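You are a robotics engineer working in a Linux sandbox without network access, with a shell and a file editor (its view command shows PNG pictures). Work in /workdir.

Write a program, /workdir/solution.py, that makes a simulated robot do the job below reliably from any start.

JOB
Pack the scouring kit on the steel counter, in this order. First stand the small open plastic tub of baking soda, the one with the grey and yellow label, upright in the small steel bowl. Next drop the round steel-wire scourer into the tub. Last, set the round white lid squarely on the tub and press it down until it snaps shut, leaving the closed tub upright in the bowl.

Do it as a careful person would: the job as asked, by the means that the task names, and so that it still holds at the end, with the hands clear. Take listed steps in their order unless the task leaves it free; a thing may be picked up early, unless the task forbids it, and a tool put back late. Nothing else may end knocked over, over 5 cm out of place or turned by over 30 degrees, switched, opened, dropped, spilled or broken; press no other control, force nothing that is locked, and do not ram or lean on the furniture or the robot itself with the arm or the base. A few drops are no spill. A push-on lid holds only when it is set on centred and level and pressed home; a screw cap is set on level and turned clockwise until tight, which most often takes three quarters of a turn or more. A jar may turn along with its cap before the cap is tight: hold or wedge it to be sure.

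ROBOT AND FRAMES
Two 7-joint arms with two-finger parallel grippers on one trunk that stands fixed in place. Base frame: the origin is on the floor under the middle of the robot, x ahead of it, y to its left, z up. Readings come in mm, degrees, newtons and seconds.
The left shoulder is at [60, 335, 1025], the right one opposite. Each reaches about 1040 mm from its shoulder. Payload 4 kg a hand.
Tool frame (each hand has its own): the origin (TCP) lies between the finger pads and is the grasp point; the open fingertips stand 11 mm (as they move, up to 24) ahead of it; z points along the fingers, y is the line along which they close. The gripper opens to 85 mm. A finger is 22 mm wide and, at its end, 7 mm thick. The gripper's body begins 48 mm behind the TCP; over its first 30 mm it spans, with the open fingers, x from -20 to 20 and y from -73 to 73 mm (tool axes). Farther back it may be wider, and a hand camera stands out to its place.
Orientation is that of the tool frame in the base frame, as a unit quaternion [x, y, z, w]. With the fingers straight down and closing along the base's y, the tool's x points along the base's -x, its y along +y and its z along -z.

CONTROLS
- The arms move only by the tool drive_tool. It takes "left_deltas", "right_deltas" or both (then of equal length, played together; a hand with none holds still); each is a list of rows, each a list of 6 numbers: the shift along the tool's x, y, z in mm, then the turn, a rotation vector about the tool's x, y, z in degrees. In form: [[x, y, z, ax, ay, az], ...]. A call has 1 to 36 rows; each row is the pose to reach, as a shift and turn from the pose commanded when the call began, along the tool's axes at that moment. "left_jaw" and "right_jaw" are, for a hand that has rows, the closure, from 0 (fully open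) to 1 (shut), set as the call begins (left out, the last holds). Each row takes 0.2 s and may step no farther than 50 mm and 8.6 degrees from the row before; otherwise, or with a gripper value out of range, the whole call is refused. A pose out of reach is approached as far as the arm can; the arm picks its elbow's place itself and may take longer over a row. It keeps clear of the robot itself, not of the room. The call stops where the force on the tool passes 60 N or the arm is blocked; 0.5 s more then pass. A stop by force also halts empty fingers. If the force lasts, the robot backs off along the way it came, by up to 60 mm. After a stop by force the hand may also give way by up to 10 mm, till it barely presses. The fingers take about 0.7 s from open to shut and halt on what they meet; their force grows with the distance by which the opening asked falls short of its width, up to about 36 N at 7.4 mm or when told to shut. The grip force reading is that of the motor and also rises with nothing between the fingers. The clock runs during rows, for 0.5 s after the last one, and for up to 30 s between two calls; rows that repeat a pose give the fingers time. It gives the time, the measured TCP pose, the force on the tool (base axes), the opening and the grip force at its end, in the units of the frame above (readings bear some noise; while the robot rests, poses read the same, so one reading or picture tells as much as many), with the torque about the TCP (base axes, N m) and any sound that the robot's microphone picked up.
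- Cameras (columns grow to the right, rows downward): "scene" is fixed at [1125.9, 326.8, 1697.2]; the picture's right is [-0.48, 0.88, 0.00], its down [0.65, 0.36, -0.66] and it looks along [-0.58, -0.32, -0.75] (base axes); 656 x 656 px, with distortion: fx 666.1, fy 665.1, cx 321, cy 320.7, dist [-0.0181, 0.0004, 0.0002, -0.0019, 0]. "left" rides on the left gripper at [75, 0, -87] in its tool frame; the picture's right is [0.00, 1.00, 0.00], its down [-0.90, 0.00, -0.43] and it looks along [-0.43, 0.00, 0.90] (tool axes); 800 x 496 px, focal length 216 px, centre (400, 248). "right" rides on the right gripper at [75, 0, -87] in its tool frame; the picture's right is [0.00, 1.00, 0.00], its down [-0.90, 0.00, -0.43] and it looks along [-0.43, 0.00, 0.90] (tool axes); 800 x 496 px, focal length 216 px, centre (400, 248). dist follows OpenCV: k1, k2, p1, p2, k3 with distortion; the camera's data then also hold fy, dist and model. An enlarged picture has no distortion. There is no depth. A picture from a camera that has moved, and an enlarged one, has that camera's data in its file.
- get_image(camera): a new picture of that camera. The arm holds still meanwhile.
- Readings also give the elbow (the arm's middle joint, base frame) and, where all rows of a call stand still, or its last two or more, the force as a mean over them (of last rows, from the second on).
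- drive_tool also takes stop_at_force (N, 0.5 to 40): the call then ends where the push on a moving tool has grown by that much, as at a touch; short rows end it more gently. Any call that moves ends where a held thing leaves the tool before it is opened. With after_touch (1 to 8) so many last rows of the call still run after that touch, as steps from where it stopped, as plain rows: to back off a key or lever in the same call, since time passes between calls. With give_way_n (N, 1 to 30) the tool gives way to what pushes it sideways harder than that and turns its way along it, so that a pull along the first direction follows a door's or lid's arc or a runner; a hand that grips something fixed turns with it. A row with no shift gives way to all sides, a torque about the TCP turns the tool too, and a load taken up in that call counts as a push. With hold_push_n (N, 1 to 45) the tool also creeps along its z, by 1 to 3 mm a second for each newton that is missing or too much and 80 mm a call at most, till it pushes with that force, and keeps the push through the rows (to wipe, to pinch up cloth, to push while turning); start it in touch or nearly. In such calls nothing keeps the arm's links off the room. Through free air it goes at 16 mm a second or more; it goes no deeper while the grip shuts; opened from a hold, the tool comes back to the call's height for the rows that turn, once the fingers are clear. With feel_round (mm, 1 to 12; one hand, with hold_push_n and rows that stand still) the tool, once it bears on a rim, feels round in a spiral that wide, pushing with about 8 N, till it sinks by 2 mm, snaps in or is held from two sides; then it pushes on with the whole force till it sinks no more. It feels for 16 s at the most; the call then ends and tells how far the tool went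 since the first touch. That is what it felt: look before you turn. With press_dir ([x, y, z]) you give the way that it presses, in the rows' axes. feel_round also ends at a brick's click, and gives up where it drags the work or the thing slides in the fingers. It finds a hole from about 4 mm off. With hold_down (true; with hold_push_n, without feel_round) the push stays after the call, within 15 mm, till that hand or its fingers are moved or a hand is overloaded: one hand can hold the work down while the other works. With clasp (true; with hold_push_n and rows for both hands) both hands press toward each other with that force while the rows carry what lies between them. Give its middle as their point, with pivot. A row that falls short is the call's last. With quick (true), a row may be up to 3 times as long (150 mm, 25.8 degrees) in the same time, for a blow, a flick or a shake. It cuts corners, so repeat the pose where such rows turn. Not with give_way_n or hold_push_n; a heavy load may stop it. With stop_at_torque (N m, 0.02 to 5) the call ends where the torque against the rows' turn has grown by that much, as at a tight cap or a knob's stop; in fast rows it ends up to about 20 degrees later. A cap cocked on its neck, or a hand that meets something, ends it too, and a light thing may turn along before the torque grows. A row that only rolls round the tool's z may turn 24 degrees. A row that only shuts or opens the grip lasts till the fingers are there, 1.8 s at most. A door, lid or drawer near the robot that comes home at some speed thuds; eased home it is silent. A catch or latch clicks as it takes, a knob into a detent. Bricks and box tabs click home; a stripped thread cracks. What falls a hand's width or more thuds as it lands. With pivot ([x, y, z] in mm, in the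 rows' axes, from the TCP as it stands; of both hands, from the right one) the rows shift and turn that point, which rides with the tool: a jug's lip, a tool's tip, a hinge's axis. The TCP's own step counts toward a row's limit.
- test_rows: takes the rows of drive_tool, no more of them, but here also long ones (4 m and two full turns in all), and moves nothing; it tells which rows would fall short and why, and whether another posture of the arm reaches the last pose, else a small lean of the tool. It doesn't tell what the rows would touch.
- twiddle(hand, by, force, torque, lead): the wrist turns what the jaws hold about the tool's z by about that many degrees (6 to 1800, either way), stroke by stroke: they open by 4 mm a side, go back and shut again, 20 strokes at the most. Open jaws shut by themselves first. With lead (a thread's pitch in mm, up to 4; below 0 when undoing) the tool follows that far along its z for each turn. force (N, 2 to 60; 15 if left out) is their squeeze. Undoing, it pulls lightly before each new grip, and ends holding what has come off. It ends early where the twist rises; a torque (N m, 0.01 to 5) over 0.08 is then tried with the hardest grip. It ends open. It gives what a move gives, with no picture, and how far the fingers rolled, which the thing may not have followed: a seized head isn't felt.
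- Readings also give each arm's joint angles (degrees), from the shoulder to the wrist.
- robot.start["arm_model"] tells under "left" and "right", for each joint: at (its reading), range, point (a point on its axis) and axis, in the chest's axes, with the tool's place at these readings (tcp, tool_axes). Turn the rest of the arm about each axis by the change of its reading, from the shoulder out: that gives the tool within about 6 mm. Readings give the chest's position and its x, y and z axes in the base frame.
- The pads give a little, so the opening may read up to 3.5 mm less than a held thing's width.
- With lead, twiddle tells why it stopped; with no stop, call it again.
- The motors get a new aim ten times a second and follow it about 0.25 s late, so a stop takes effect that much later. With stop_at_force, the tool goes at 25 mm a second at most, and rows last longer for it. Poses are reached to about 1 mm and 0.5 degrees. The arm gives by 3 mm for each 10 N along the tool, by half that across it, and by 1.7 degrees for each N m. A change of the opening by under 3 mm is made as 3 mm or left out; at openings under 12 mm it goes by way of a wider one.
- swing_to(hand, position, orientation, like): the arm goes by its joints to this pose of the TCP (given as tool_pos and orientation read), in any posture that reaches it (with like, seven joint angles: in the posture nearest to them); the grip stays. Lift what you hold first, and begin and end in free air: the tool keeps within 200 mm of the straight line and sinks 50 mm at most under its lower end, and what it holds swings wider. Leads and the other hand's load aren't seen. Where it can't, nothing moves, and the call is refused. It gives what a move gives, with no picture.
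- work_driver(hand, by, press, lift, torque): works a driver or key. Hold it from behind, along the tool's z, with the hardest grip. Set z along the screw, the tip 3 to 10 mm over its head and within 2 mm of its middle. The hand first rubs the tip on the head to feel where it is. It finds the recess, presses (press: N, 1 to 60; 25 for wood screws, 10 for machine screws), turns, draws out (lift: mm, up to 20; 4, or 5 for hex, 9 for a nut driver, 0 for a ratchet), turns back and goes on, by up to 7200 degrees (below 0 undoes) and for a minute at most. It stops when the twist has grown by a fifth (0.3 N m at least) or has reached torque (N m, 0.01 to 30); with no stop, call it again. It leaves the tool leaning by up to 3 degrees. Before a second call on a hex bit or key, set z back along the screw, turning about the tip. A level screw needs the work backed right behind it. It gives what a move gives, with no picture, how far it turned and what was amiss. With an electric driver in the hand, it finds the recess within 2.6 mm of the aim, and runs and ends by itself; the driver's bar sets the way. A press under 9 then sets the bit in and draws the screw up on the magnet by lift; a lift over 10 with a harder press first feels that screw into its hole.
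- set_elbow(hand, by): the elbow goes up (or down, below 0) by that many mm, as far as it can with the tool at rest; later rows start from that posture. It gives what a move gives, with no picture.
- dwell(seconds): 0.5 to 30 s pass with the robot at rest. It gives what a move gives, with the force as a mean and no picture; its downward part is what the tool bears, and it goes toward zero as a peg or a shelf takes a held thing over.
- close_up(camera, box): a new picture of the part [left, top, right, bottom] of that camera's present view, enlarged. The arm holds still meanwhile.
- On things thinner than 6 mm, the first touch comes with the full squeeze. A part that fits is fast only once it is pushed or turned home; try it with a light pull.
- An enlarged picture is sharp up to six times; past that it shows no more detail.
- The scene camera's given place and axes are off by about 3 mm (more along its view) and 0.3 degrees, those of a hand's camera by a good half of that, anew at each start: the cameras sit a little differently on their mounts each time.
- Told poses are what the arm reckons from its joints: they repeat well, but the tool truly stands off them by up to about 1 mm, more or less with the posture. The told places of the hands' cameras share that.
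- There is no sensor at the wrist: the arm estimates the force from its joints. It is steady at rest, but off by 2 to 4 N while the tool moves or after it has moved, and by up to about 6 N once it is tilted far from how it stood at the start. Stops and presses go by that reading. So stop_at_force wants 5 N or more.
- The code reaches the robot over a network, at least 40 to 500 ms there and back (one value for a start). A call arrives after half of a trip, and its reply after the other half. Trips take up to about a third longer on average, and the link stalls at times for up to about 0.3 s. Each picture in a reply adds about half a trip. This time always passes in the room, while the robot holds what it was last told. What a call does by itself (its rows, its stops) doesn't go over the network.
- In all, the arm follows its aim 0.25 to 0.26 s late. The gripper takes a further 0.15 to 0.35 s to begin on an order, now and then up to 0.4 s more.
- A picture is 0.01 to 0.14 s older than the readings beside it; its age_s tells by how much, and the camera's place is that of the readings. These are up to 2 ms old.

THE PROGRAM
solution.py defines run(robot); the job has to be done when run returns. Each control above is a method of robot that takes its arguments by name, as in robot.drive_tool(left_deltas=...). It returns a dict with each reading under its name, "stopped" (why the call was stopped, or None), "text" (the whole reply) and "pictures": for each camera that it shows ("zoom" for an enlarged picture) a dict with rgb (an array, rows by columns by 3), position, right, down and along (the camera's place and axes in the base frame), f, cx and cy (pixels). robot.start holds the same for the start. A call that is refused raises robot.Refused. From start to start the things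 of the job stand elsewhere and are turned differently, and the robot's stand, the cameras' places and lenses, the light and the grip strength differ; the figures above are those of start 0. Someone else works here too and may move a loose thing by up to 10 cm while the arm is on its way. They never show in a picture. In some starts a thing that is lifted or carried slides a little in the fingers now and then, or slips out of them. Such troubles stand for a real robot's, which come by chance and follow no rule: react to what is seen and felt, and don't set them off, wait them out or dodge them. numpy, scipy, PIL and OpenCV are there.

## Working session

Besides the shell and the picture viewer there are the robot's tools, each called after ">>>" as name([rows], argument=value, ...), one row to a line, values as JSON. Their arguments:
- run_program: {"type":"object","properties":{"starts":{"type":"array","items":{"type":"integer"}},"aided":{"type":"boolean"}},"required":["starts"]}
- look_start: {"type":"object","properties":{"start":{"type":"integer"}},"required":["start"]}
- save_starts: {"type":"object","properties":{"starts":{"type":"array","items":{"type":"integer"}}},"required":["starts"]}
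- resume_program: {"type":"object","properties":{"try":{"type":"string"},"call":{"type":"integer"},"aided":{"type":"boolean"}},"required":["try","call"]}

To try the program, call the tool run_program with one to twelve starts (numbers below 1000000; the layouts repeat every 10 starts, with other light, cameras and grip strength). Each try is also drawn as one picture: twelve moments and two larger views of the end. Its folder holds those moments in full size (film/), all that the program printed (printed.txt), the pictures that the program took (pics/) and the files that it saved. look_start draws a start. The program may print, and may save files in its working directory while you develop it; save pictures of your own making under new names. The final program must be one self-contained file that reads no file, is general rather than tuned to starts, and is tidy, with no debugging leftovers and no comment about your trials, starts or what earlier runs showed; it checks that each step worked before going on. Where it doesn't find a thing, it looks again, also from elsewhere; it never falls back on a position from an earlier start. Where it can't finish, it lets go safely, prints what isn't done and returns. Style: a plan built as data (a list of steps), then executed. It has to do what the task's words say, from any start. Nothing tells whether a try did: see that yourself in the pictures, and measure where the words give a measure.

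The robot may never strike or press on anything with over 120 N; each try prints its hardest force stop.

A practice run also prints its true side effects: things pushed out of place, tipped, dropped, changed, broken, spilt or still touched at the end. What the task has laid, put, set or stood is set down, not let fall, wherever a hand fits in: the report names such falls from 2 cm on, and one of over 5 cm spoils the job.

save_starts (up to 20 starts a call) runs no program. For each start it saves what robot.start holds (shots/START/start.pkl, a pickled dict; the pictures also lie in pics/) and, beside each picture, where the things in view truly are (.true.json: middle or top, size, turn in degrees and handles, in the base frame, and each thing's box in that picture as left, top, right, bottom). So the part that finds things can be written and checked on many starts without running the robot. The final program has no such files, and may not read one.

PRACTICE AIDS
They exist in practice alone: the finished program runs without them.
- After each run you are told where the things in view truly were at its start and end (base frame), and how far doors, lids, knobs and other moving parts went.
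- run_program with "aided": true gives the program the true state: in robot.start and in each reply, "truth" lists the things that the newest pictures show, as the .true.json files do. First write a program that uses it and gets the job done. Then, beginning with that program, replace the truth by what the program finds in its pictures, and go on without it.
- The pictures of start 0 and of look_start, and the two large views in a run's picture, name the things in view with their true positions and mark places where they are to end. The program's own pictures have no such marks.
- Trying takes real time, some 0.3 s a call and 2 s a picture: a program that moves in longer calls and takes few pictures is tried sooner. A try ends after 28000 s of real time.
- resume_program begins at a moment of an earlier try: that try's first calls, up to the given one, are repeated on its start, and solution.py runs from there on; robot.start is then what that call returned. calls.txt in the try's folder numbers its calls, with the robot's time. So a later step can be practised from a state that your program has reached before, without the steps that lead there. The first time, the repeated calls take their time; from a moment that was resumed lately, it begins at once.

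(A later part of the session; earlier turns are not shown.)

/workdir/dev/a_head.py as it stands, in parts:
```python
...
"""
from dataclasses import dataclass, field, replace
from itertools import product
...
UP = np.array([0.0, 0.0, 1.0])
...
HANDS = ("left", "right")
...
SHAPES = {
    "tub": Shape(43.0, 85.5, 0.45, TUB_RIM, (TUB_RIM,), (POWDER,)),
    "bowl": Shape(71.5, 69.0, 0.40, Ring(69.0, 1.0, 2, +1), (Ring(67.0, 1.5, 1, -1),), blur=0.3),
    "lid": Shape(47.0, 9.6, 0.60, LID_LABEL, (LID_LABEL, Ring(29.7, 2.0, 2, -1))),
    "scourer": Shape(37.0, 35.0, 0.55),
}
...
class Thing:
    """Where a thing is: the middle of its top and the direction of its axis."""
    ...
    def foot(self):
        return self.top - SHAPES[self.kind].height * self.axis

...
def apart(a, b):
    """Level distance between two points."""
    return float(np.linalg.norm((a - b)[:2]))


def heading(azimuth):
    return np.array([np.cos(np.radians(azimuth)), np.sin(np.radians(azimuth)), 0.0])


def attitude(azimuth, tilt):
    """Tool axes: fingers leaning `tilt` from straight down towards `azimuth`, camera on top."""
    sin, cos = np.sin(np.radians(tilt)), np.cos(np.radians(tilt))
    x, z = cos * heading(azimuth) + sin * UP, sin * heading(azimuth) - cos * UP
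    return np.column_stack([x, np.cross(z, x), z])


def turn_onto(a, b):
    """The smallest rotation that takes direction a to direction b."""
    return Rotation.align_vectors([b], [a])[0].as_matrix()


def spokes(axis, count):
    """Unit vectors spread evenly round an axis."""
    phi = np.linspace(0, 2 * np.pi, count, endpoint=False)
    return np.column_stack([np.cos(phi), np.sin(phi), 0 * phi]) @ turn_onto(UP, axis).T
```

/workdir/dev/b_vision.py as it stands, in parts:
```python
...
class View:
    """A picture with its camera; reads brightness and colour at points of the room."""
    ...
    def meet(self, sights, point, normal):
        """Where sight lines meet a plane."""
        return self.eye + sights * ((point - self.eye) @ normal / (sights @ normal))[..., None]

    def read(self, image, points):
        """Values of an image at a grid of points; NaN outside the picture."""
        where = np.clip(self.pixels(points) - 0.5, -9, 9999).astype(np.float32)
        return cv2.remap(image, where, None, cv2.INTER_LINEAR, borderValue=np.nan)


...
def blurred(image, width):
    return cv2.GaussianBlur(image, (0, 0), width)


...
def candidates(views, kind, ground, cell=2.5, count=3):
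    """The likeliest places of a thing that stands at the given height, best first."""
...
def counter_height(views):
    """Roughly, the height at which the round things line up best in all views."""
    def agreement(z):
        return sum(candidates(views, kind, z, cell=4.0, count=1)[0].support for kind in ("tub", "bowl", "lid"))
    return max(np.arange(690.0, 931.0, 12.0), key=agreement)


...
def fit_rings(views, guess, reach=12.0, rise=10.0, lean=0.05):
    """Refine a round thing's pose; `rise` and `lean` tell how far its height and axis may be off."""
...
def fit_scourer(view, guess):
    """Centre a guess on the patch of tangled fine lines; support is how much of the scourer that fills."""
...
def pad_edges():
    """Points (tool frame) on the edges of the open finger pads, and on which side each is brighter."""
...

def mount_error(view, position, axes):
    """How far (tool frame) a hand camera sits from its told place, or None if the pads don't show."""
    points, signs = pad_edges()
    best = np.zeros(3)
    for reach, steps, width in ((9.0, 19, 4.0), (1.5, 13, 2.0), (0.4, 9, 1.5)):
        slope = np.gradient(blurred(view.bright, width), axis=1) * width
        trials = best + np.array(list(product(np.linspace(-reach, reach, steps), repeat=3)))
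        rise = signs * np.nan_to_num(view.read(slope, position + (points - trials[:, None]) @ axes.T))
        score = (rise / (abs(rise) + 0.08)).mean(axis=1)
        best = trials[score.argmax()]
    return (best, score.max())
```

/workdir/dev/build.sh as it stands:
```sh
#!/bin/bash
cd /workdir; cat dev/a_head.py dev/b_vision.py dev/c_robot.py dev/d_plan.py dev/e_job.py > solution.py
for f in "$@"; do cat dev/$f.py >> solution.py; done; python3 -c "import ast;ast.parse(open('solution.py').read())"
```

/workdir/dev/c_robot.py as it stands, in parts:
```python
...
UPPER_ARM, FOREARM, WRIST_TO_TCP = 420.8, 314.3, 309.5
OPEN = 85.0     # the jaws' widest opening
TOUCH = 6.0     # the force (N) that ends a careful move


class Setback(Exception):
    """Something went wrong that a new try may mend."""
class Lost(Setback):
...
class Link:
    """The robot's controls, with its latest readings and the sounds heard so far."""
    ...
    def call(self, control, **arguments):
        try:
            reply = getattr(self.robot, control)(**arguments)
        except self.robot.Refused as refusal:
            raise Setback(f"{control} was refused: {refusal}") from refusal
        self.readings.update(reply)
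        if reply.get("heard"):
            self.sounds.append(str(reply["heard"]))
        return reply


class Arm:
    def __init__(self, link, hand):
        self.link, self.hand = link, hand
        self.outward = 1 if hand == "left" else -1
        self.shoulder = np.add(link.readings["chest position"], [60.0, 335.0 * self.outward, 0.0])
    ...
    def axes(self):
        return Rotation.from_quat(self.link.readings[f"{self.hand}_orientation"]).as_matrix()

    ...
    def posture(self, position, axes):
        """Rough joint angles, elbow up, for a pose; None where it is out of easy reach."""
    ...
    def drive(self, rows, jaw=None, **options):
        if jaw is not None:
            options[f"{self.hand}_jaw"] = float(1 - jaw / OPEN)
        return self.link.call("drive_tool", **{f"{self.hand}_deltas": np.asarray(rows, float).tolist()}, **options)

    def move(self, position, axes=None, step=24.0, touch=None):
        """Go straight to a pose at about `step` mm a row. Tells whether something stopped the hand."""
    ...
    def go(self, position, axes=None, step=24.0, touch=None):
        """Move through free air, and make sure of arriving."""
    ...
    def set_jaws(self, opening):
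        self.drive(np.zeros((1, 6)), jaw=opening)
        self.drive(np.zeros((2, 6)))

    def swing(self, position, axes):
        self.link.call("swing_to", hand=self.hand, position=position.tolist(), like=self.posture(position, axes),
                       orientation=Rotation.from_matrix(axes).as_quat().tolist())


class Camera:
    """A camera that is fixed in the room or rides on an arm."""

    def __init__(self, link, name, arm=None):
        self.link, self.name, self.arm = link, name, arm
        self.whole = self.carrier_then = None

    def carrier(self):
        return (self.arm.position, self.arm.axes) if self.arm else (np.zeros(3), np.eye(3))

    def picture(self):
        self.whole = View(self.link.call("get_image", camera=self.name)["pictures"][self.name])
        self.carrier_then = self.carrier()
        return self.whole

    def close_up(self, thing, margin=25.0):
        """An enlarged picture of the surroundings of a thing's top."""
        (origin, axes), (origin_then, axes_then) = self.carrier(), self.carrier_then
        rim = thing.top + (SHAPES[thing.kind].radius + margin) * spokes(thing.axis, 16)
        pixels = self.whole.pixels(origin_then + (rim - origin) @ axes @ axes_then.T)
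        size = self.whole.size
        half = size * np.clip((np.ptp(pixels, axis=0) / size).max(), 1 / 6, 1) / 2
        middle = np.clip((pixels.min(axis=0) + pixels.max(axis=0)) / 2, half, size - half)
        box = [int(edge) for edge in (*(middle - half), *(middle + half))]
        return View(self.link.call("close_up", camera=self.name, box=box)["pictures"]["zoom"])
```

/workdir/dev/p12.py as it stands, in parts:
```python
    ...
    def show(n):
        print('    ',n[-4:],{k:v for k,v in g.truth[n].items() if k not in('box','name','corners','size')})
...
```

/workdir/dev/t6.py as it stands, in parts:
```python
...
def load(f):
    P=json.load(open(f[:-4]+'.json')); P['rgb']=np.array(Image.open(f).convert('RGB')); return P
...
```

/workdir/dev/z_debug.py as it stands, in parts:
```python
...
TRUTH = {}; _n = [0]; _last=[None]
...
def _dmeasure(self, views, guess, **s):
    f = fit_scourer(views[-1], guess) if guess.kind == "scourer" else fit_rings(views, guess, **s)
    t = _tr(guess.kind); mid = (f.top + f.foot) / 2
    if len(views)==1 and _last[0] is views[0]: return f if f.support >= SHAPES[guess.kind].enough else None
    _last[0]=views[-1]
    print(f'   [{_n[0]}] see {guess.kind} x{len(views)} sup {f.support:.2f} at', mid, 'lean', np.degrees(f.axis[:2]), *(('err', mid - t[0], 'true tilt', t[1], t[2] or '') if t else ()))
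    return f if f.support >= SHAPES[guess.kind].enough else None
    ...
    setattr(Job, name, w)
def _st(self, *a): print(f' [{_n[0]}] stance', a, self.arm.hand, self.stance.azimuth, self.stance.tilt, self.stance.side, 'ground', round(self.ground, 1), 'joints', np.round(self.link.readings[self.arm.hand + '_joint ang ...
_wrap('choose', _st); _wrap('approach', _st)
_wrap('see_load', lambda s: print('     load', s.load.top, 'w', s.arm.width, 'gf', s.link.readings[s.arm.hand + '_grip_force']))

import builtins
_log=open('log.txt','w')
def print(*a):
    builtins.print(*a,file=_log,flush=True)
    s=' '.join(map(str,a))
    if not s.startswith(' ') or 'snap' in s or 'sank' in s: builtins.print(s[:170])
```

```bash
cd /workdir && cat > dev/t12.py <<'EOF'
import pickle,glob,time
exec(open('dev/a_head.py').read()+open('dev/b_vision.py').read())
np.set_printoptions(precision=2,suppress=True,linewidth=170)
CA=np.array([[0,1,0],[-.9026,0,-.4305],[-.4305,0,.9026]]); E={0:[],1:[],2:[]}
for d in sorted(glob.glob('runs/021_*')):
    raw=pickle.load(open(d+'/cal.pkl','rb'))
    for h in HANDS:
        ps=[r for r in raw if r['tag']=='pads' and r['hand']==h]
        if not ps: continue
        ms=[]
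        for p in ps:
            V=View(p['pic']); A=V.axes.T@CA
            t=mount_error(V,p['pos'],p['axes'])[0]; t2=mount_error(V,p['pos'],A)[0]
            ms.append(((V.eye-p['pos'])@p['axes']+t,(V.eye-p['pos'])@A+t2))
        print(d[-1],h,*[m[0] for m in ms],'|',*[m[1] for m in ms])
        m,m2=ms[0]
        for r in raw:
            if r['hand']==h and r['tag']!='pads':
                k=r['tag']; V=View(r['pic']); top=np.array([*r['truth'][k]['centre'][:2],804+SHAPES[k].height]); f=fit_rings([V],Thing(k,top),rise=30)
                if f.support<.6: continue
                rel=f.top-V.eye; A=V.axes.T@CA
                E[0].append(r['pos']+r['axes']@m+rel-top); E[1].append(V.eye+A@(m2-[75,0,-87.3])+rel-top); E[2].append(r['pos']+A@m2+rel-top)
for k in E: e=np.array(E[k]); print(k,len(e),e.mean(0),e.std(0))
EOF
python3 dev/t12.py
```

```text
1 left [ 73.87   2.82 -86.5 ] [ 73.94   2.76 -86.46] | [ 73.9    2.66 -86.58] [ 73.91   2.64 -86.48]
1 right [ 75.7    0.39 -86.37] [ 75.74   0.4  -86.43] | [ 75.72   0.21 -86.36] [ 75.74   0.19 -86.34]
2 left [ 72.11   0.45 -86.87] [ 72.24   0.29 -86.79] | [ 72.27   0.08 -86.64] [ 72.32   0.08 -86.84]
2 right [ 75.75   0.59 -85.97] [ 75.81   0.72 -85.97] | [ 75.9    0.69 -85.85] [ 75.88   0.72 -85.91]
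3 left [ 73.06  -0.89 -85.81] [ 72.98  -0.8  -86.18] | [ 73.06  -0.79 -85.83] [ 73.08  -0.85 -85.99]
3 right [ 74.41  -0.04 -83.9 ] [ 74.56   0.14 -83.73] | [ 74.43   0.02 -83.88] [ 74.49   0.03 -83.89]
4 left [ 73.37   0.46 -87.88] [ 73.2    0.26 -88.01] | [ 73.4    0.25 -87.86] [ 73.32   0.31 -87.91]
4 right [ 77.1   -0.3  -88.03] | [ 77.09  -0.38 -88.04]
5 left [ 75.33  -1.   -85.6 ] [ 75.43  -0.73 -85.55] | [ 75.38  -1.06 -85.67] [ 75.37  -1.08 -85.61]
5 right [ 74.05   1.57 -90.13] [ 74.08   1.38 -90.17] | [ 74.16   1.32 -90.03] [ 74.17   1.32 -90.08]
7 left [ 73.88   0.69 -86.83] [ 73.98   0.35 -86.73] | [ 73.86   0.59 -86.85] [ 73.86   0.58 -86.84]
7 right [ 73.35  -0.74 -86.65] [ 73.18  -0.81 -86.81] | [ 73.27  -0.78 -86.72] [ 73.29  -0.83 -86.72]
8 left [ 78.02  -1.   -92.23] [ 78.18  -0.94 -92.15] | [ 78.02  -1.35 -92.25] [ 78.05  -1.33 -92.2 ]
8 right [ 73.22  -0.57 -87.33] [ 73.3   -0.51 -87.18] | [ 73.28  -0.79 -87.18] [ 73.28  -0.81 -87.25]
9 left [ 75.1    0.73 -84.86] [ 75.18   0.85 -84.76] | [ 75.09   0.74 -84.86] [ 75.1    0.67 -84.73]
9 right [ 75.42   0.23 -83.92] | [ 75.52   0.06 -83.93]
0 85 [-0.37 -0.4  -0.07] [0.76 0.63 1.  ]
1 85 [-0.45 -0.46  0.09] [0.83 0.66 0.95]
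2 85 [-0.41 -0.38 -0.07] [0.74 0.57 0.99]
```

```bash
cd /workdir
python3 - <<'EOF'
b=open('dev/b_vision.py').read()
i=b.index('def mount_error')
b=b[:i]+'''def find_mount(view, position, axes):
    """From the open pads, where a hand camera truly sits (tool frame), and how well the pads showed."""
    points, signs = pad_edges()
    shift = np.zeros(3)
    for reach, steps, width in ((9.0, 19, 4.0), (1.5, 13, 2.0), (0.4, 9, 1.5)):
        slope = np.gradient(blurred(view.bright, width), axis=1) * width
        trials = shift + np.array(list(product(np.linspace(-reach, reach, steps), repeat=3)))
        rise = signs * np.nan_to_num(view.read(slope, position + (points - trials[:, None]) @ axes.T))
        scores = (rise / (abs(rise) + 0.08)).mean(axis=1)
        shift = trials[scores.argmax()]
    return (view.eye - position) @ axes + shift, scores.max()
'''
open('dev/b_vision.py','w').write(b)

c=open('dev/c_robot.py').read()
c=c.replace('''TOUCH = 6.0     # the force (N) that ends a careful move
''','''TOUCH = 6.0     # the force (N) that tells of a touch that is sought
GUARD = 8.0     # the force that ends a move close to things
''')
i=c.index('class Camera:')
c=c[:i]+'''class Camera:
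    """A camera that is fixed in the room or rides on an arm."""

    def __init__(self, link, name, arm=None):
        self.link, self.name, self.arm = link, name, arm
        self.whole = self.carrier_then = None       # the last whole picture, and whence it was taken
        self.mount, self.mount_score = None, 0.5

    def carrier(self):
        return (self.arm.position, self.arm.axes) if self.arm else (np.zeros(3), np.eye(3))

    def view(self, picture):
        view = View(picture)
        if self.mount is not None:
            view.eye = self.arm.position + self.arm.axes @ self.mount
        return view

    def picture(self):
        self.whole = self.view(self.link.call("get_image", camera=self.name)["pictures"][self.name])
        self.carrier_then = self.carrier()
        return self.whole

    def enlarge(self, points, border=0):
        """An enlarged picture that takes in the points."""
        (origin, axes), (origin_then, axes_then) = self.carrier(), self.carrier_then
        pixels = self.whole.pixels(origin_then + (points - origin) @ axes @ axes_then.T)
        size = self.whole.size
        half = size * np.clip(((np.ptp(pixels, axis=0) + 2 * border) / size).max(), 1 / 6, 1) / 2
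        middle = np.clip((pixels.min(axis=0) + pixels.max(axis=0)) / 2, half, size - half)
        box = [int(edge) for edge in (*(middle - half), *(middle + half))]
        return self.view(self.link.call("close_up", camera=self.name, box=box)["pictures"]["zoom"])

    def close_up(self, thing):
        return self.enlarge(thing.top + (SHAPES[thing.kind].radius + 25) * spokes(thing.axis, 16))

    def calibrate(self):
        """Learn the camera's true place on the hand, whose jaws are open and empty."""
        position, axes = self.carrier()
        mount, score = find_mount(self.enlarge(position + pad_edges()[0] @ axes.T, border=25), position, axes)
        if score > self.mount_score:
            self.mount, self.mount_score = mount, score
'''
open('dev/c_robot.py','w').write(c)
EOF
cat > dev/d_plan.py <<'EOF'


# --------------------------------------------------------------------------- grips and stances

@dataclass(frozen=True)
class Grip:
    """How a thing is held."""
    tilts: tuple      # of the fingers from straight down, the best first
    ahead: float      # of the TCP, from the middle of the thing's top
    up: float
    closing: float    # the opening asked for
    widths: tuple     # the range of openings read with the thing in the jaws
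    looks: tuple      # places (ahead, across) from which the goal shows past the load
    goal_rise: float  # of the thing's top over the goal's when it is let go


GRIPS = {
    # The tub's neck is wider than the jaws, so they slide on from the side, below it.
    "tub": Grip((50, 54, 58), -7.5, -24, 74, (81, 90), ((-150, 120), (-150, -120), (-215, 0)), 22.5),
    "scourer": Grip((42, 50, 58, 30, 65), -4, -4, 52, (45, 66), ((-115, 0), (-80, 80), (-80, -80)), 31),
    # The lid is wider than the jaws too: their tips pinch it short of its widest point.
    "lid": Grip((60,), -22, 7, 77, (83, 90), ((-80, 110), (-80, -110), (-165, 0)), 9.6),
}
EMPTY_LOOKS = ((-75, 0), (-115, 0), (-70, 70), (-70, -70))
CRUISE = 165.0      # height of the TCP over the counter on the way between things
STAND_OFF = 25.0    # how far behind their grip the fingers pass the tub's neck or the lid


@dataclass(frozen=True)
class Stance:
    """The way a hand comes at a thing."""
    arm: Arm
    azimuth: float
    tilt: float

    @property
    def axes(self):
        return attitude(self.azimuth, self.tilt)

    @property
    def tip_drop(self):
        """How far the open fingertips reach below the TCP."""
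        return 11 * (abs(self.axes[2, 0]) + abs(self.axes[2, 2]))

    def point(self, origin, ahead=0.0, across=0.0, up=0.0):
        return origin + ahead * heading(self.azimuth) + across * self.axes[:, 1] + up * UP

    def reaches(self, *positions):
        return all(self.arm.posture(position, self.axes) for position in positions)


def at_height(point, z):
    return np.append(point[:2], z)


def hand_hull():
    """Points (tool frame) on the underside and the flanks of the open hand."""
    points = [(-11, 49.5, 12), (-11, 51.5, -15), (-14, 62.5, -32), (-20, 73, -48), (-20, 73, -78),
              (-20, 30, -48), (-40, 20, -70), (-54, 22, -85), (-54, 22, -122)]
    points += [(x, y, z) for z in (-100, -150, -200, -250) for x, y in ((0, 46), (-33, 33), (-46, 0))]
    return np.array(points + [(x, -y, z) for x, y, z in points], float)


def clearance(position, axes, things):
    """The least gap between the hand and the things, if it comes down from above."""
    hull = position + hand_hull() @ axes.T
    return min((np.maximum(np.linalg.norm((hull - thing.top)[:, :2], axis=1) - SHAPES[thing.kind].radius,
                           hull[:, 2] - thing.top[2]).min() for thing in things), default=np.inf)


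def best_stance(arm, tilt, grip, top, looks, others, ground, azimuths):
    """The cheapest (cost, stance) for holding a thing whose top is at `top`."""
    natural = np.degrees(np.arctan2(*(top - arm.shoulder)[1::-1]))
    choices = [(np.inf, None)]
    for azimuth in azimuths[abs(azimuths - natural) < 75]:
        stance = Stance(arm, azimuth, tilt)
        tcp = stance.point(top, grip.ahead, up=grip.up)
        behind, above = stance.point(tcp, -STAND_OFF), at_height(tcp, ground + CRUISE)
        blind = [not stance.reaches(at_height(stance.point(top, *look), above[2])) for look in looks]
        if all(blind) or not stance.reaches(stance.point(tcp, 6), behind, above):
            continue
        gap = min(clearance(place, stance.axes, others) for place in (tcp, behind))
        stretch = np.linalg.norm(tcp - WRIST_TO_TCP * stance.axes[:, 2] - arm.shoulder)
        cost = (((azimuth - natural) / 35) ** 2 + blind[0] + 0.3 * sum(blind) + (max(25 - gap, 0) / 8) ** 2
                + (max(stretch - 670, 0) / 50) ** 2 + abs(natural) / 90)
        choices.append((cost, stance))
    return min(choices, key=lambda choice: choice[0])
EOF
cat > dev/e_job.py <<'EOF'


# --------------------------------------------------------------------------- the job

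# Place, azimuth and tilt of the left hand; the right one mirrors them.
LOOKOUTS = (((400, 280, 1160), 0, 38), ((560, 430, 1150), -10, 35), ((520, 170, 1220), 10, 35))
REST = ((330, 440, 1200), 0, 25)


class Job:
    """What is known of the counter, and the moves that the steps are made of."""

    def __init__(self, robot):
        self.link = Link(robot)
        self.arms = [Arm(self.link, hand) for hand in HANDS]
        self.cameras = {arm.hand: Camera(self.link, arm.hand, arm) for arm in self.arms}
        self.cameras["scene"] = Camera(self.link, "scene")
        self.ground = None     # height of the counter
        self.things = {}       # the things whose places are known, but for the load
        self.stance = None     # of the hand at work
        self.load = None       # the thing in that hand, in the tool frame
        self.source = None     # where it was taken from
        self.parting = None    # where the hand parted with it
        self.missed_grips = 0

    @property
    def arm(self):
        return self.stance.arm

    @property
    def camera(self):
        return self.cameras[self.arm.hand]

    # ---- seeing

    def measure(self, views, guess, **slack):
        """A thing's pose from enlarged pictures, or None if it isn't where guessed."""
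        found = fit_scourer(views[-1], guess) if guess.kind == "scourer" else fit_rings(views, guess, **slack)
        believed = found.support >= SHAPES[guess.kind].enough and abs(found.top[2] - guess.top[2]) < 25
        return found if believed else None

    def inspect(self, guess, camera=None, **slack):
        return self.measure([(camera or self.camera).close_up(guess)], guess, **slack)

    def search(self, kind, views):
        """Look for a thing all over the counter, and note its place if it shows."""
        for guess in candidates(views, kind, self.ground):
            near, far = sorted((self.cameras[hand] for hand in HANDS), key=lambda c: apart(c.whole.eye, guess.top))
            for camera in (near, self.cameras["scene"], far):
                found = self.inspect(guess, camera)
                if found:
                    self.things[kind] = found
                    return

    def pictures(self):
        return [camera.picture() for camera in self.cameras.values()]

    def overview(self, lookout):
        """Pictures of the whole counter, with the free hands at a lookout."""
        if not self.load:
            self.withdraw()
        for arm in self.arms:
            if not (self.load and arm is self.arm):
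                self.park(arm, lookout)
        return self.pictures()

    def survey(self):
        """Find the counter's height and all the things, from one lookout after another."""
        for lookout in LOOKOUTS:
            views = self.overview(lookout)
            for hand in HANDS:
                self.cameras[hand].calibrate()
            if not self.things:
                self.ground = counter_height(views)
            for kind in SHAPES:
                if kind not in self.things:
                    self.search(kind, views)
                feet = [thing.foot[2] for thing in self.things.values() if thing.kind != "scourer"]
                self.ground = float(np.median(feet or self.ground))
            if len(self.things) == len(SHAPES):
                return
        raise Setback("not found: " + ", ".join(kind for kind in SHAPES if kind not in self.things))

    def find(self, kind):
        """Find a thing again if its place isn't known: from here first, then from the lookouts."""
        for lookout in (None, *LOOKOUTS):
            if kind not in self.things:
                self.search(kind, self.overview(lookout) if lookout else self.pictures())
        if kind not in self.things:
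            raise Lost(kind)

    def look_for(self, guess, looks, count=1, **slack):
        """A thing's pose as seen from close by, from `count` of the places given; None if it doesn't show."""
        seen, views = None, []
        places = [at_height(self.stance.point(guess.top, *look), self.ground + CRUISE) for look in looks]
        for place in filter(self.stance.reaches, places):
            self.arm.go(place, self.stance.axes)
            view = self.camera.close_up(seen or guess)
            found = self.measure([view], seen or guess, **slack)
            if found:
                views.append(view)
                seen = self.things[guess.kind] = self.measure(views, found, **slack) or found
            if len(views) == count:
                break
        return seen

    def look_at(self, kind, looks, count=1, **slack):
        """Measure a thing anew that should be where it was."""
        expected = self.things[kind]
        seen = self.look_for(expected, looks, count, **slack)
        if not seen:
            raise Lost(kind)
        if apart(seen.top, expected.top) > 25:
            raise Setback(f"the {kind} has moved")
        return seen

    def carried(self):
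        """The load's pose in the room."""
        axes = self.arm.axes
        return replace(self.load, top=self.arm.position + axes @ self.load.top, axis=axes @ self.load.axis)

    def hold(self, thing):
        axes = self.arm.axes
        self.load = replace(thing, top=(thing.top - self.arm.position) @ axes, axis=thing.axis @ axes)

    def part(self):
        self.load, self.parting = None, self.arm.position

    def see_load(self):
        """Make sure that the load is still in the hand, and see how it sits there."""
        guess = self.carried()
        narrowest, widest = GRIPS[guess.kind].widths
        seen = self.inspect(guess, reach=16.0, lean=8.0)
        if guess.kind == "scourer":
            held = seen and apart(seen.top, guess.top) < 25
        else:
            held = narrowest < self.arm.width < widest
        if not held:
            self.part()
            raise Setback(f"the {guess.kind} slipped out of the fingers")
        self.hold(seen or guess)

    # ---- moving

    def park(self, arm, pose):
        place, azimuth, tilt = pose
        position = np.array(place, float) * [1, arm.outward, 1]
        if np.linalg.norm(arm.position - position) > 10:
            arm.swing(position, attitude(azimuth * arm.outward, tilt))

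    def rise(self, height=CRUISE):
        if self.arm.position[2] < self.ground + height - 2:
            self.arm.move(at_height(self.arm.position, self.ground + height), step=14.0)

    def withdraw(self):
        """Take the empty hand up from its work."""
        if self.stance:
            self.rise(CRUISE + 50)
            self.stance = None

    def bring(self, top, axis=UP, **manner):
        """Take the load's top to a place, with its axis as given."""
        axes = turn_onto(self.stance.axes @ self.load.axis, axis) @ self.stance.axes
        self.arm.go(top - axes @ self.load.top, axes, **manner)

    def bring_over(self, top, axis=UP):
        """Take the load level to above a place, and see how it sits by then."""
        self.bring(at_height(top, self.carried().top[2]), axis)
        self.see_load()

    def feel_down(self, depth):
        """Go down slowly till the hand or its load bears on something. Tells whether it does."""
        return self.arm.move(self.arm.position - depth * UP, step=1.2, touch=TOUCH)

    def back_out(self):
        """Take the open fingers clear of the thing between them."""
        self.arm.move(self.stance.point(self.arm.position, -STAND_OFF), step=4.0, touch=GUARD)
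        self.rise()

    # ---- choosing a way in

    def others(self, *kinds):
        return [thing for kind, thing in self.things.items() if kind not in kinds]

    def pick_stance(self, arm, tilt, kind):
        azimuths = np.arange(-123.75, 124, 22.5) + 7.5 * (self.missed_grips % 3)
        return best_stance(arm, tilt, GRIPS[kind], self.things[kind].top, EMPTY_LOOKS,
                           self.others(kind), self.ground, azimuths)

    def goal_stance(self, arm, tilt, kind, goal):
        grip = GRIPS[kind]
        return best_stance(arm, tilt, grip, self.things[goal].top + grip.goal_rise * UP, grip.looks,
                           self.others(kind, "bowl", "tub"), self.ground, np.arange(-120.0, 121, 7.5))

    def choose(self, kind, goal):
        """Take up the hand and the stance that pick a thing best and reach its goal too."""
        choices = []
        for arm, (rank, tilt) in product(self.arms, enumerate(GRIPS[kind].tilts)):
            cost, stance = self.pick_stance(arm, tilt, kind)
            choices.append((cost + self.goal_stance(arm, tilt, kind, goal)[0] + 0.5 * rank, stance))
        cost, stance = min(choices, key=lambda choice: choice[0])
        if cost == np.inf:
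            raise Setback(f"no hand reaches both the {kind} and the {goal}")
        if not self.stance or self.arm is not stance.arm:
            self.withdraw()
            self.park(next(arm for arm in self.arms if arm is not stance.arm), REST)
        self.stance = stance

    # ---- picking up

    def pick_up(self, kind, goal, meet):
        grip = GRIPS[kind]
        self.choose(kind, goal)
        self.arm.set_jaws(OPEN)
        self.look_at(kind, EMPTY_LOOKS, lean=5.0)
        meet(self, grip)
        self.arm.set_jaws(grip.closing)
        if not grip.widths[0] < self.arm.width < grip.widths[1]:
            self.missed_grips += 1
            self.arm.set_jaws(OPEN)
            self.back_out()
            raise Setback(f"the {kind} was not gripped")
        self.source = self.things.pop(kind)
        self.hold(replace(self.source, top=self.stance.point(self.arm.position, -grip.ahead, up=-grip.up)))
        self.rise()
        self.see_load()

    def close_in(self, kind, ahead, up, step=6.0):
        """Take the open hand to a place by a thing, and see that the thing is still there."""
        thing, origin = self.things[kind], self.arm.position
        stopped = self.arm.move(self.stance.point(thing.top, ahead, up=up), self.stance.axes, step, GUARD)
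        seen = not stopped and self.inspect(thing, lean=5.0)
        if not seen or apart(seen.top, thing.top) > 10:
            self.arm.move(origin, step=step)
            raise Lost(kind)
        self.things[kind] = seen

    def come_down(self, kind, ahead):
        """Bring the open fingertips down to just over the height of a thing."""
        above = at_height(self.stance.point(self.things[kind].top, ahead), self.ground + CRUISE)
        self.arm.go(above, self.stance.axes)
        self.close_in(kind, ahead, self.stance.tip_drop + 8)

    def feel_counter(self):
        """Touch the counter with the open fingertips, to learn its height exactly."""
        touch = self.ground + self.stance.tip_drop
        if self.feel_down(self.arm.position[2] - touch + 6):
            if abs(self.arm.position[2] - touch) > 6:
                raise Setback("something lies under the fingers")
            self.ground += self.arm.position[2] - touch

    def meet_tub(self, grip):
        self.come_down("tub", grip.ahead - STAND_OFF)
        self.close_in("tub", grip.ahead - STAND_OFF, grip.up)
        self.close_in("tub", grip.ahead, grip.up, step=2.0)
        self.arm.move(self.stance.point(self.things["tub"].top, grip.ahead, up=grip.up), step=1.0)

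    def meet_scourer(self, grip):
        self.come_down("scourer", grip.ahead)
        self.close_in("scourer", grip.ahead, grip.up)

    def meet_lid(self, grip):
        """Skim the open fingertips over the counter till they push the lid a little."""
        self.come_down("lid", grip.ahead - STAND_OFF)
        if self.things["lid"].foot[2] < self.ground + 10:
            self.feel_counter()
            self.things["lid"].top[2] = self.ground + SHAPES["lid"].height
        height = self.things["lid"].top[2] + grip.up
        self.close_in("lid", grip.ahead - STAND_OFF, grip.up)
        self.arm.go(at_height(self.stance.point(self.things["lid"].top, grip.ahead + 3), height), self.stance.axes, step=2.0)

    # ---- delivering

    def approach(self, goal, count=1, **slack):
        """Carry the load to where its goal shows, and measure the goal."""
        stance = self.goal_stance(self.arm, self.stance.tilt, self.load.kind, goal)[1]
        if not stance:
            raise Setback(f"the {goal} is out of reach")
        self.stance = stance
        return self.look_at(goal, GRIPS[self.load.kind].looks, count, **slack)

    def set_down(self, top):
        """Lower the load till it stands with its top about at a place, and let go of it."""
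        self.bring_over(top)
        self.bring(top + 14 * UP, step=6.0, touch=GUARD)
        self.see_load()
        self.inspect(self.things["bowl"])
        self.bring(top + 8 * UP, step=3.0, touch=GUARD)
        if not self.feel_down(18):
            raise Setback(f"nothing bears the {self.load.kind}")
        self.let_go()

    def let_go(self):
        thing = self.carried()
        self.arm.set_jaws(OPEN)
        self.part()
        sunk = self.arm.position[2] - thing.top[2] - GRIPS[thing.kind].up
        if thing.kind == "tub" and sunk > 3:
            self.arm.move(self.arm.position - sunk * UP, step=2.0, touch=GUARD)
        self.back_out()

    def stand_tub(self):
        self.set_down(self.approach("bowl", count=2).top + GRIPS["tub"].goal_rise * UP)

    def drop_scourer(self):
        """Drop the scourer in from just over the rim, and tuck it below the rim with the shut fingers."""
        tub = self.approach("tub", lean=5.0)
        self.see_load()
        offset = (self.stance.axes @ self.load.top) @ heading(self.stance.azimuth)
        release = self.stance.point(tub.top, -offset, up=GRIPS["scourer"].goal_rise + GRIPS["scourer"].up)
        self.arm.go(at_height(release, self.ground + CRUISE), self.stance.axes)
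        self.arm.go(release, step=4.0, touch=GUARD)
        self.inspect(self.things["bowl"])
        self.arm.set_jaws(OPEN)
        self.part()
        self.arm.go(release + 25 * UP)
        self.arm.set_jaws(0)
        self.arm.move(tub.top - 11 * UP - self.stance.axes @ SHUT_TIP, step=3.0, touch=GUARD + 2)
        self.rise()

    def snap_lid(self):
        tub = self.approach("tub", count=2, lean=5.0)
        resting = tub.top + GRIPS["lid"].goal_rise * tub.axis
        self.bring_over(resting, tub.axis)
        self.bring(resting + 14 * tub.axis, tub.axis, step=6.0, touch=GUARD)
        self.see_load()
        self.inspect(self.things["bowl"])
        self.bring(resting + 3 * tub.axis, tub.axis, step=3.0, touch=GUARD)
        self.link.sounds.clear()
        for force, width in ((30, 4), (45, 6)):
            self.arm.drive(np.zeros((10, 6)), hold_push_n=force, feel_round=width,
                           press_dir=(-tub.axis @ self.arm.axes).tolist())
            if self.link.heard("snap"):
                self.let_go()
                return
        raise Setback("the lid did not snap")

    # ---- checking

    def upright_in_bowl(self, thing):
        bowl = self.look_at("bowl", EMPTY_LOOKS)
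        return apart(thing.top, bowl.top) < 15 and thing.lean < 5

    def tub_stands(self):
        guess = Thing("tub", self.things["bowl"].top + GRIPS["tub"].goal_rise * UP)
        tub = self.look_for(guess, EMPTY_LOOKS, reach=20.0, lean=8.0)
        return bool(tub) and self.upright_in_bowl(tub)

    def scourer_inside(self):
        tub = self.look_at("tub", EMPTY_LOOKS, lean=5.0)
        return bare_powder(self.camera.close_up(tub), tub) < 0.82

    def lid_shut(self):
        tub = self.things["tub"]
        lid = self.look_for(Thing("lid", tub.top + 4 * tub.axis, tub.axis), EMPTY_LOOKS, reach=20.0, lean=8.0)
        return bool(lid) and self.link.heard("snap") and self.upright_in_bowl(lid)

    def has_landed(self, goal, check):
        """Whether the load left the hand at its goal and is as it should be there."""
        landed = self.parting is not None and apart(self.parting, self.things[goal].top) < 130
        if landed:
            self.arm.set_jaws(OPEN)
            landed = check(self)
        self.parting = None
        return landed

    def recover(self, setback):
        """Get clear after a setback, and forget what no longer holds."""
        if isinstance(setback, Lost):
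            self.things.pop(setback.kind, None)
        if self.stance:
            self.rise()
        if self.load:
            with suppress(Setback):
                self.see_load()

    def finish(self):
        """Put back what is still in the hand, and take the hands clear."""
        if self.load:
            self.set_down(self.source.top)
        self.withdraw()
        for arm in self.arms:
            self.park(arm, REST)


# --------------------------------------------------------------------------- the plan

@dataclass(frozen=True)
class Step:
    words: str
    thing: str
    goal: str
    meet: callable       # brings the open jaws round the thing
    deliver: callable    # takes it to its goal
    check: callable      # looks, and tells whether the step is done


PLAN = [
    Step("stand the tub in the bowl", "tub", "bowl", Job.meet_tub, Job.stand_tub, Job.tub_stands),
    Step("drop the scourer into the tub", "scourer", "tub", Job.meet_scourer, Job.drop_scourer, Job.scourer_inside),
    Step("snap the lid onto the tub", "lid", "tub", Job.meet_lid, Job.snap_lid, Job.lid_shut),
]
TRIES = 8


def carry_out(job, step):
    for _ in range(TRIES):
        try:
            job.find(step.goal)
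            if job.has_landed(step.goal, step.check):
                return
            if not job.load:
                job.find(step.thing)
                job.pick_up(step.thing, step.goal, step.meet)
            step.deliver(job)
        except Setback as setback:
            print(f"Trying again to {step.words}: {setback}.")
            job.recover(setback)
    raise Setback("too many tries")


def run(robot):
    job, undone = Job(robot), list(PLAN)
    try:
        job.survey()
        while undone:
            carry_out(job, undone[0])
            print(f"Done: {undone.pop(0).words}.")
    except Setback as setback:
        print(f"Not done ({setback}): " + "; ".join(step.words for step in undone))
    try:
        job.finish()
    except Setback as setback:
        print(f"The hands are not clear: {setback}.")
EOF
python3 - <<'EOF'
a=open('/workdir/dev/a_head.py').read()
if 'suppress' not in a: a=a.replace('from dataclasses','from contextlib import suppress\nfrom dataclasses')
open('/workdir/dev/a_head.py','w').write(a)
c=open('/workdir/dev/c_robot.py').read()
c=c.replace('''        return reply


class Arm''','''        return reply

    def heard(self, word):
        return any(word in sound for sound in self.sounds)


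class Arm''')
c=c.replace('''TOUCH = 6.0''','''SHUT_TIP = np.array([-11.0, 0.0, 24.5])     # the lower corner of the shut fingers, in the tool frame
TOUCH = 6.0''')
open('/workdir/dev/c_robot.py','w').write(c)
z=open('/workdir/dev/z_debug.py').read()
z=z.replace("self.stance.tilt, self.stance.side,","self.stance.tilt,").replace("def _st(self, *a): print(f' [{_n[0]}] stance', a,","def _st(self, *a): print(f' [{_n[0]}] stance', a[:2],")
z=z.replace("if len(views)==1 and _last[0] is views[0]: return f if f.support >= SHAPES[guess.kind].enough else None","ok = f if f.support >= SHAPES[guess.kind].enough and abs(f.top[2] - guess.top[2]) < 25 else None\n    if len(views)==1 and _last[0] is views[0]: return ok")
z=z.replace("    return f if f.support >= SHAPES[guess.kind].enough else None\nJob.measure","    return ok\nJob.measure")
z=z.replace("'     load', s.load.top,","'     load', s.load.top @ s.arm.axes.T @ np.array([heading(s.stance.azimuth), s.stance.axes[:,1], UP]).T,")
z=z.replace("import builtins","""_cal=Camera.calibrate
def _dcal(self): _cal(self); print('   mount',self.name,self.mount,round(float(self.mount_score),2))
Camera.calibrate=_dcal
_bp=bare_powder
def bare_powder(v,t):
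    r=_bp(v,t); print('   bare',round(r,2),TRUTH.get('scourer',{}).get('centre'),TRUTH.get('scourer',{}).get('top_z')); return r
import builtins""")
open('/workdir/dev/z_debug.py','w').write(z)
EOF
cat dev/t5.py; dev/build.sh z_debug
```

```text
exec(''.join(open(f'dev/{n}.py').read() for n in('a_head','b_vision','c_robot','d_plan','e_job')))
import time
L=[((787,-154),(851,103),(667,-2),(675,300)),((802,-23),(534,158),(649,-311),(600,334)),((797,-9),(808,171),(540,-329),(539,300)),((654,-219),(810,90),(670,-90),(513,200)),((693,85),(865,295),(824,-186),(685,250)),((620,0),(763,-36),(762,-475),(668,200)),((968,-35),(771,132),(814,-54),(744,300)),((827,-165),(798,170),(741,-327),(624,300)),((712,-172),(762,263),(421,-304),(518,250)),((731,-91),(928,161),(853,-106),(639,250))]
class R: start={'chest position':[0,0,1025]}
for i,l in enumerate(L):
    j=Job(R); j.ground=804; j.park=lambda *a:0; j.withdraw=lambda:0
    j.things={k:Thing(k,np.array([*p,804+SHAPES[k].height])) for k,p in zip(('tub','bowl','scourer','lid'),l)}
    o=[]; t=time.time()
    for s in PLAN:
        j.choose(s.thing,s.goal); st=j.stance; c=j.pick_stance(st.arm,st.tilt,st.side,s.thing)[0]; g=j.goal_stance(st.arm,st.tilt,st.side,s.thing,s.goal)
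        gap=clearance(st.point(j.things[s.thing].top,*GRIPS[s.thing].offset),st.axes,GRIPS[s.thing].opening,j.others(s.thing))
        o.append(f'{st.arm.hand[0]} t{st.tilt} s{st.side:+} az{st.azimuth:.0f}>{g[1].azimuth:.0f} c{c:.1f}+{g[0]:.1f} gap{gap:.0f}')
        if s.thing=='tub': j.things['tub']=Thing('tub',j.things['bowl'].top+22.5*UP)
        else: del j.things[s.thing]
    print(i,' | '.join(o),round(time.time()-t,1))
```

```bash
cd /workdir && python3 - <<'EOF'
t=open('dev/t5.py').read()
t=t.replace('st.tilt,st.side,','st.tilt,').replace(' s{st.side:+}','').replace("gap=clearance(st.point(j.things[s.thing].top,*GRIPS[s.thing].offset),st.axes,GRIPS[s.thing].opening,j.others(s.thing))","G=GRIPS[s.thing]; gap=clearance(st.point(j.things[s.thing].top,G.ahead,0,G.up),st.axes,j.others(s.thing))")
open('dev/t5.py','w').write(t)
EOF
python3 dev/t5.py
```

```text
0 r t50 az11>30 c0.2+0.3 gap63 | l t42 az-34>-15 c0.3+0.2 gap100 | l t60 az-11>-15 c0.7+0.2 gap182 0.5
1 r t50 az34>60 c0.4+0.7 gap130 | r t42 az11>45 c0.1+0.5 gap339 | l t60 az-34>15 c1.2+1.9 gap75 0.5
2 l t50 az-11>-15 c0.4+0.1 gap39 | l t42 az-56>-15 c0.6+0.1 gap393 | r t60 az56>38 c0.6+0.4 gap179 0.5
3 r t50 az11>30 c0.1+0.3 gap50 | l t42 az-34>-15 c0.4+0.2 gap97 | r t60 az56>30 c0.6+0.3 gap202 0.5
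4 l t50 az-11>0 c0.3+0.0 gap62 | l t50 az-34>0 c0.5+0.0 gap242 | l t60 az11>0 c0.4+0.0 gap135 0.5
5 r t50 az34>22 c0.3+0.3 gap49 | r t42 az-11>22 c0.1+0.3 gap287 | l t60 az-11>-30 c0.4+0.3 gap155 0.6
6 r t54 az11>30 c0.6+0.4 gap33 | r t42 az11>30 c0.3+0.4 gap55 | l t60 az-11>-15 c0.1+0.2 gap62 0.5
7 l t50 az-34>-15 c0.4+0.1 gap96 | r t42 az11>38 c0.1+0.6 gap380 | r t60 az56>38 c0.6+0.4 gap85 0.5
8 l t50 az-34>-8 c0.4+0.1 gap180 | l t42 az-56>-8 c0.7+0.1 gap366 | r t60 az56>38 c0.6+0.5 gap148 0.5
9 l t50 az-34>-15 c0.4+0.1 gap78 | l t42 az-34>-15 c0.7+0.2 gap120 | l t60 az-34>-15 c0.9+0.1 gap238 0.4
```

>>> run_program(starts=[21,22,23,24], aided=true)

```text
start 21: the program ran to its end; ended at 559 s after 457 calls; force stops 0; side effects: small steel bowl tipped; small steel bowl was pushed out of place; picture: runs/022_start21/film.png
truly, at the start (base frame, mm): baking soda tub middle [802.0, -23.0, 847.0], turned -35.0 degrees; small steel bowl middle [534.0, 158.0, 839.0], turned -38.0 degrees; steel scourer middle [649.0, -311.0, 822.0], turned 45.0 degrees
truly, at the end (base frame, mm): baking soda tub middle [533.0, 150.0, 859.0], turned -21.0 degrees; small steel bowl middle [542.0, 168.0, 850.0], turned -43.0 degrees
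Done: stand the tub in the bowl.
Done: drop the scourer into the tub.
Trying again to snap the lid onto the tub: the lid did not snap.
Trying again to snap the lid onto the tub: the lid did not snap.
   [172] stop [519.8, 137.2, 842.6] F [0.2, 1.2, 0.7] w 80.1 13.5 it sank and bears again, or is held from two sides; the commanded pose is now the measured one 
Trying again to snap the lid onto the tub: the lid did not snap.
Trying again to snap the lid onto the tub: the lid is not where it was.
Trying again to snap the lid onto the tub: the lid is not where it was.
Trying again to snap the lid onto the tub: the lid is not where it was.
Trying again to snap the lid onto the tub: the lid is not where it was.
Trying again to snap the lid onto the tub: the lid is not where it was.
Not done (too many tries): snap the lid onto the tub

start 22: the program ran to its end; ended at 545 s after 503 calls; force stops 0; side effects: none; picture: runs/022_start22/film.png
truly, at the start (base frame, mm): baking soda tub middle [797.0, -9.0, 847.0], turned -98.0 degrees; small steel bowl middle [808.0, 171.0, 839.0], turned 39.0 degrees; steel scourer middle [540.0, -329.0, 822.0], turned 13.0 degrees; lid middle [539.0, 300.0, 809.0], turned -90.0 degrees
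truly, at the end (base frame, mm): baking soda tub middle [817.0, 188.0, 853.0], turned -96.0 degrees; small steel bowl middle [817.0, 189.0, 839.0], turned 40.0 degrees; steel scourer middle [816.0, 186.0, 869.0]
Done: stand the tub in the bowl.
Done: drop the scourer into the tub.
Trying again to snap the lid onto the tub: the lid did not snap.
Trying again to snap the lid onto the tub: the lid is not where it was.
Trying again to snap the lid onto the tub: the lid is not where it was.
Trying again to snap the lid onto the tub: the lid is not where it was.
Trying again to snap the lid onto the tub: the lid is not where it was.
Trying again to snap the lid onto the tub: the lid is not where it was.
Trying again to snap the lid onto the tub: the lid is not where it was.
Trying again to snap the lid onto the tub: the lid is not where it was.
Not done (too many tries): snap the lid onto the tub

start 23: the program ran to its end; ended at 468 s after 439 calls; force stops 0; side effects: none; picture: runs/022_start23/film.png
truly, at the start (base frame, mm): baking soda tub middle [654.0, -219.0, 847.0], turned -14.0 degrees; small steel bowl middle [810.0, 90.0, 839.0], turned -25.0 degrees; steel scourer middle [670.0, -90.0, 822.0], turned 31.0 degrees; lid middle [513.0, 200.0, 809.0], turned -90.0 degrees
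truly, at the end (base frame, mm): baking soda tub middle [571.0, -173.0, 847.0], turned 12.0 degrees; small steel bowl middle [814.0, 127.0, 839.0], turned -55.0 degrees
Done: stand the tub in the bowl.
Done: drop the scourer into the tub.
   [112] stop [778.9, 71.7, 904.3] F [-0.9, -1.7, -1.3] w 84.4 30.9 it sank and bears again, or is held from two sides; the commanded pose is now the measured one snap
Trying again to snap the lid onto the tub: the tub is not where it was.
Trying again to snap the lid onto the tub: the tub is not where it was.
Trying again to snap the lid onto the tub: the tub is not where it was.
Trying again to snap the lid onto the tub: the tub is not where it was.
Trying again to snap the lid onto the tub: the tub is not where it was.
Trying again to snap the lid onto the tub: the lid is not where it was.
Trying again to snap the lid onto the tub: the lid is not where it was.
Not done (too many tries): snap the lid onto the tub

start 24: the program ran to its end; ended at 468 s after 424 calls; force stops 0; side effects: none; picture: runs/022_start24/film.png
truly, at the start (base frame, mm): baking soda tub middle [693.0, 85.0, 847.0], turned -143.0 degrees; small steel bowl middle [865.0, 295.0, 839.0], turned -118.0 degrees; steel scourer middle [824.0, -186.0, 822.0], turned -128.0 degrees
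truly, at the end (base frame, mm): baking soda tub middle [862.0, 296.0, 853.0], turned -132.0 degrees; small steel bowl middle [862.0, 296.0, 839.0], turned -119.0 degrees; steel scourer middle [862.0, 296.0, 869.0]
Done: stand the tub in the bowl.
Done: drop the scourer into the tub.
Trying again to snap the lid onto the tub: the lid slipped out of the fingers.
Trying again to snap the lid onto the tub: the lid slipped out of the fingers.
Trying again to snap the lid onto the tub: the lid slipped out of the fingers.
Trying again to snap the lid onto the tub: the lid is not where it was.
Trying again to snap the lid onto the tub: the lid is not where it was.
Trying again to snap the lid onto the tub: the lid is not where it was.
Trying again to snap the lid onto the tub: the lid is not where it was.
Trying again to snap the lid onto the tub: the lid is not where it was.
Not done (too many tries): snap the lid onto the tub
```

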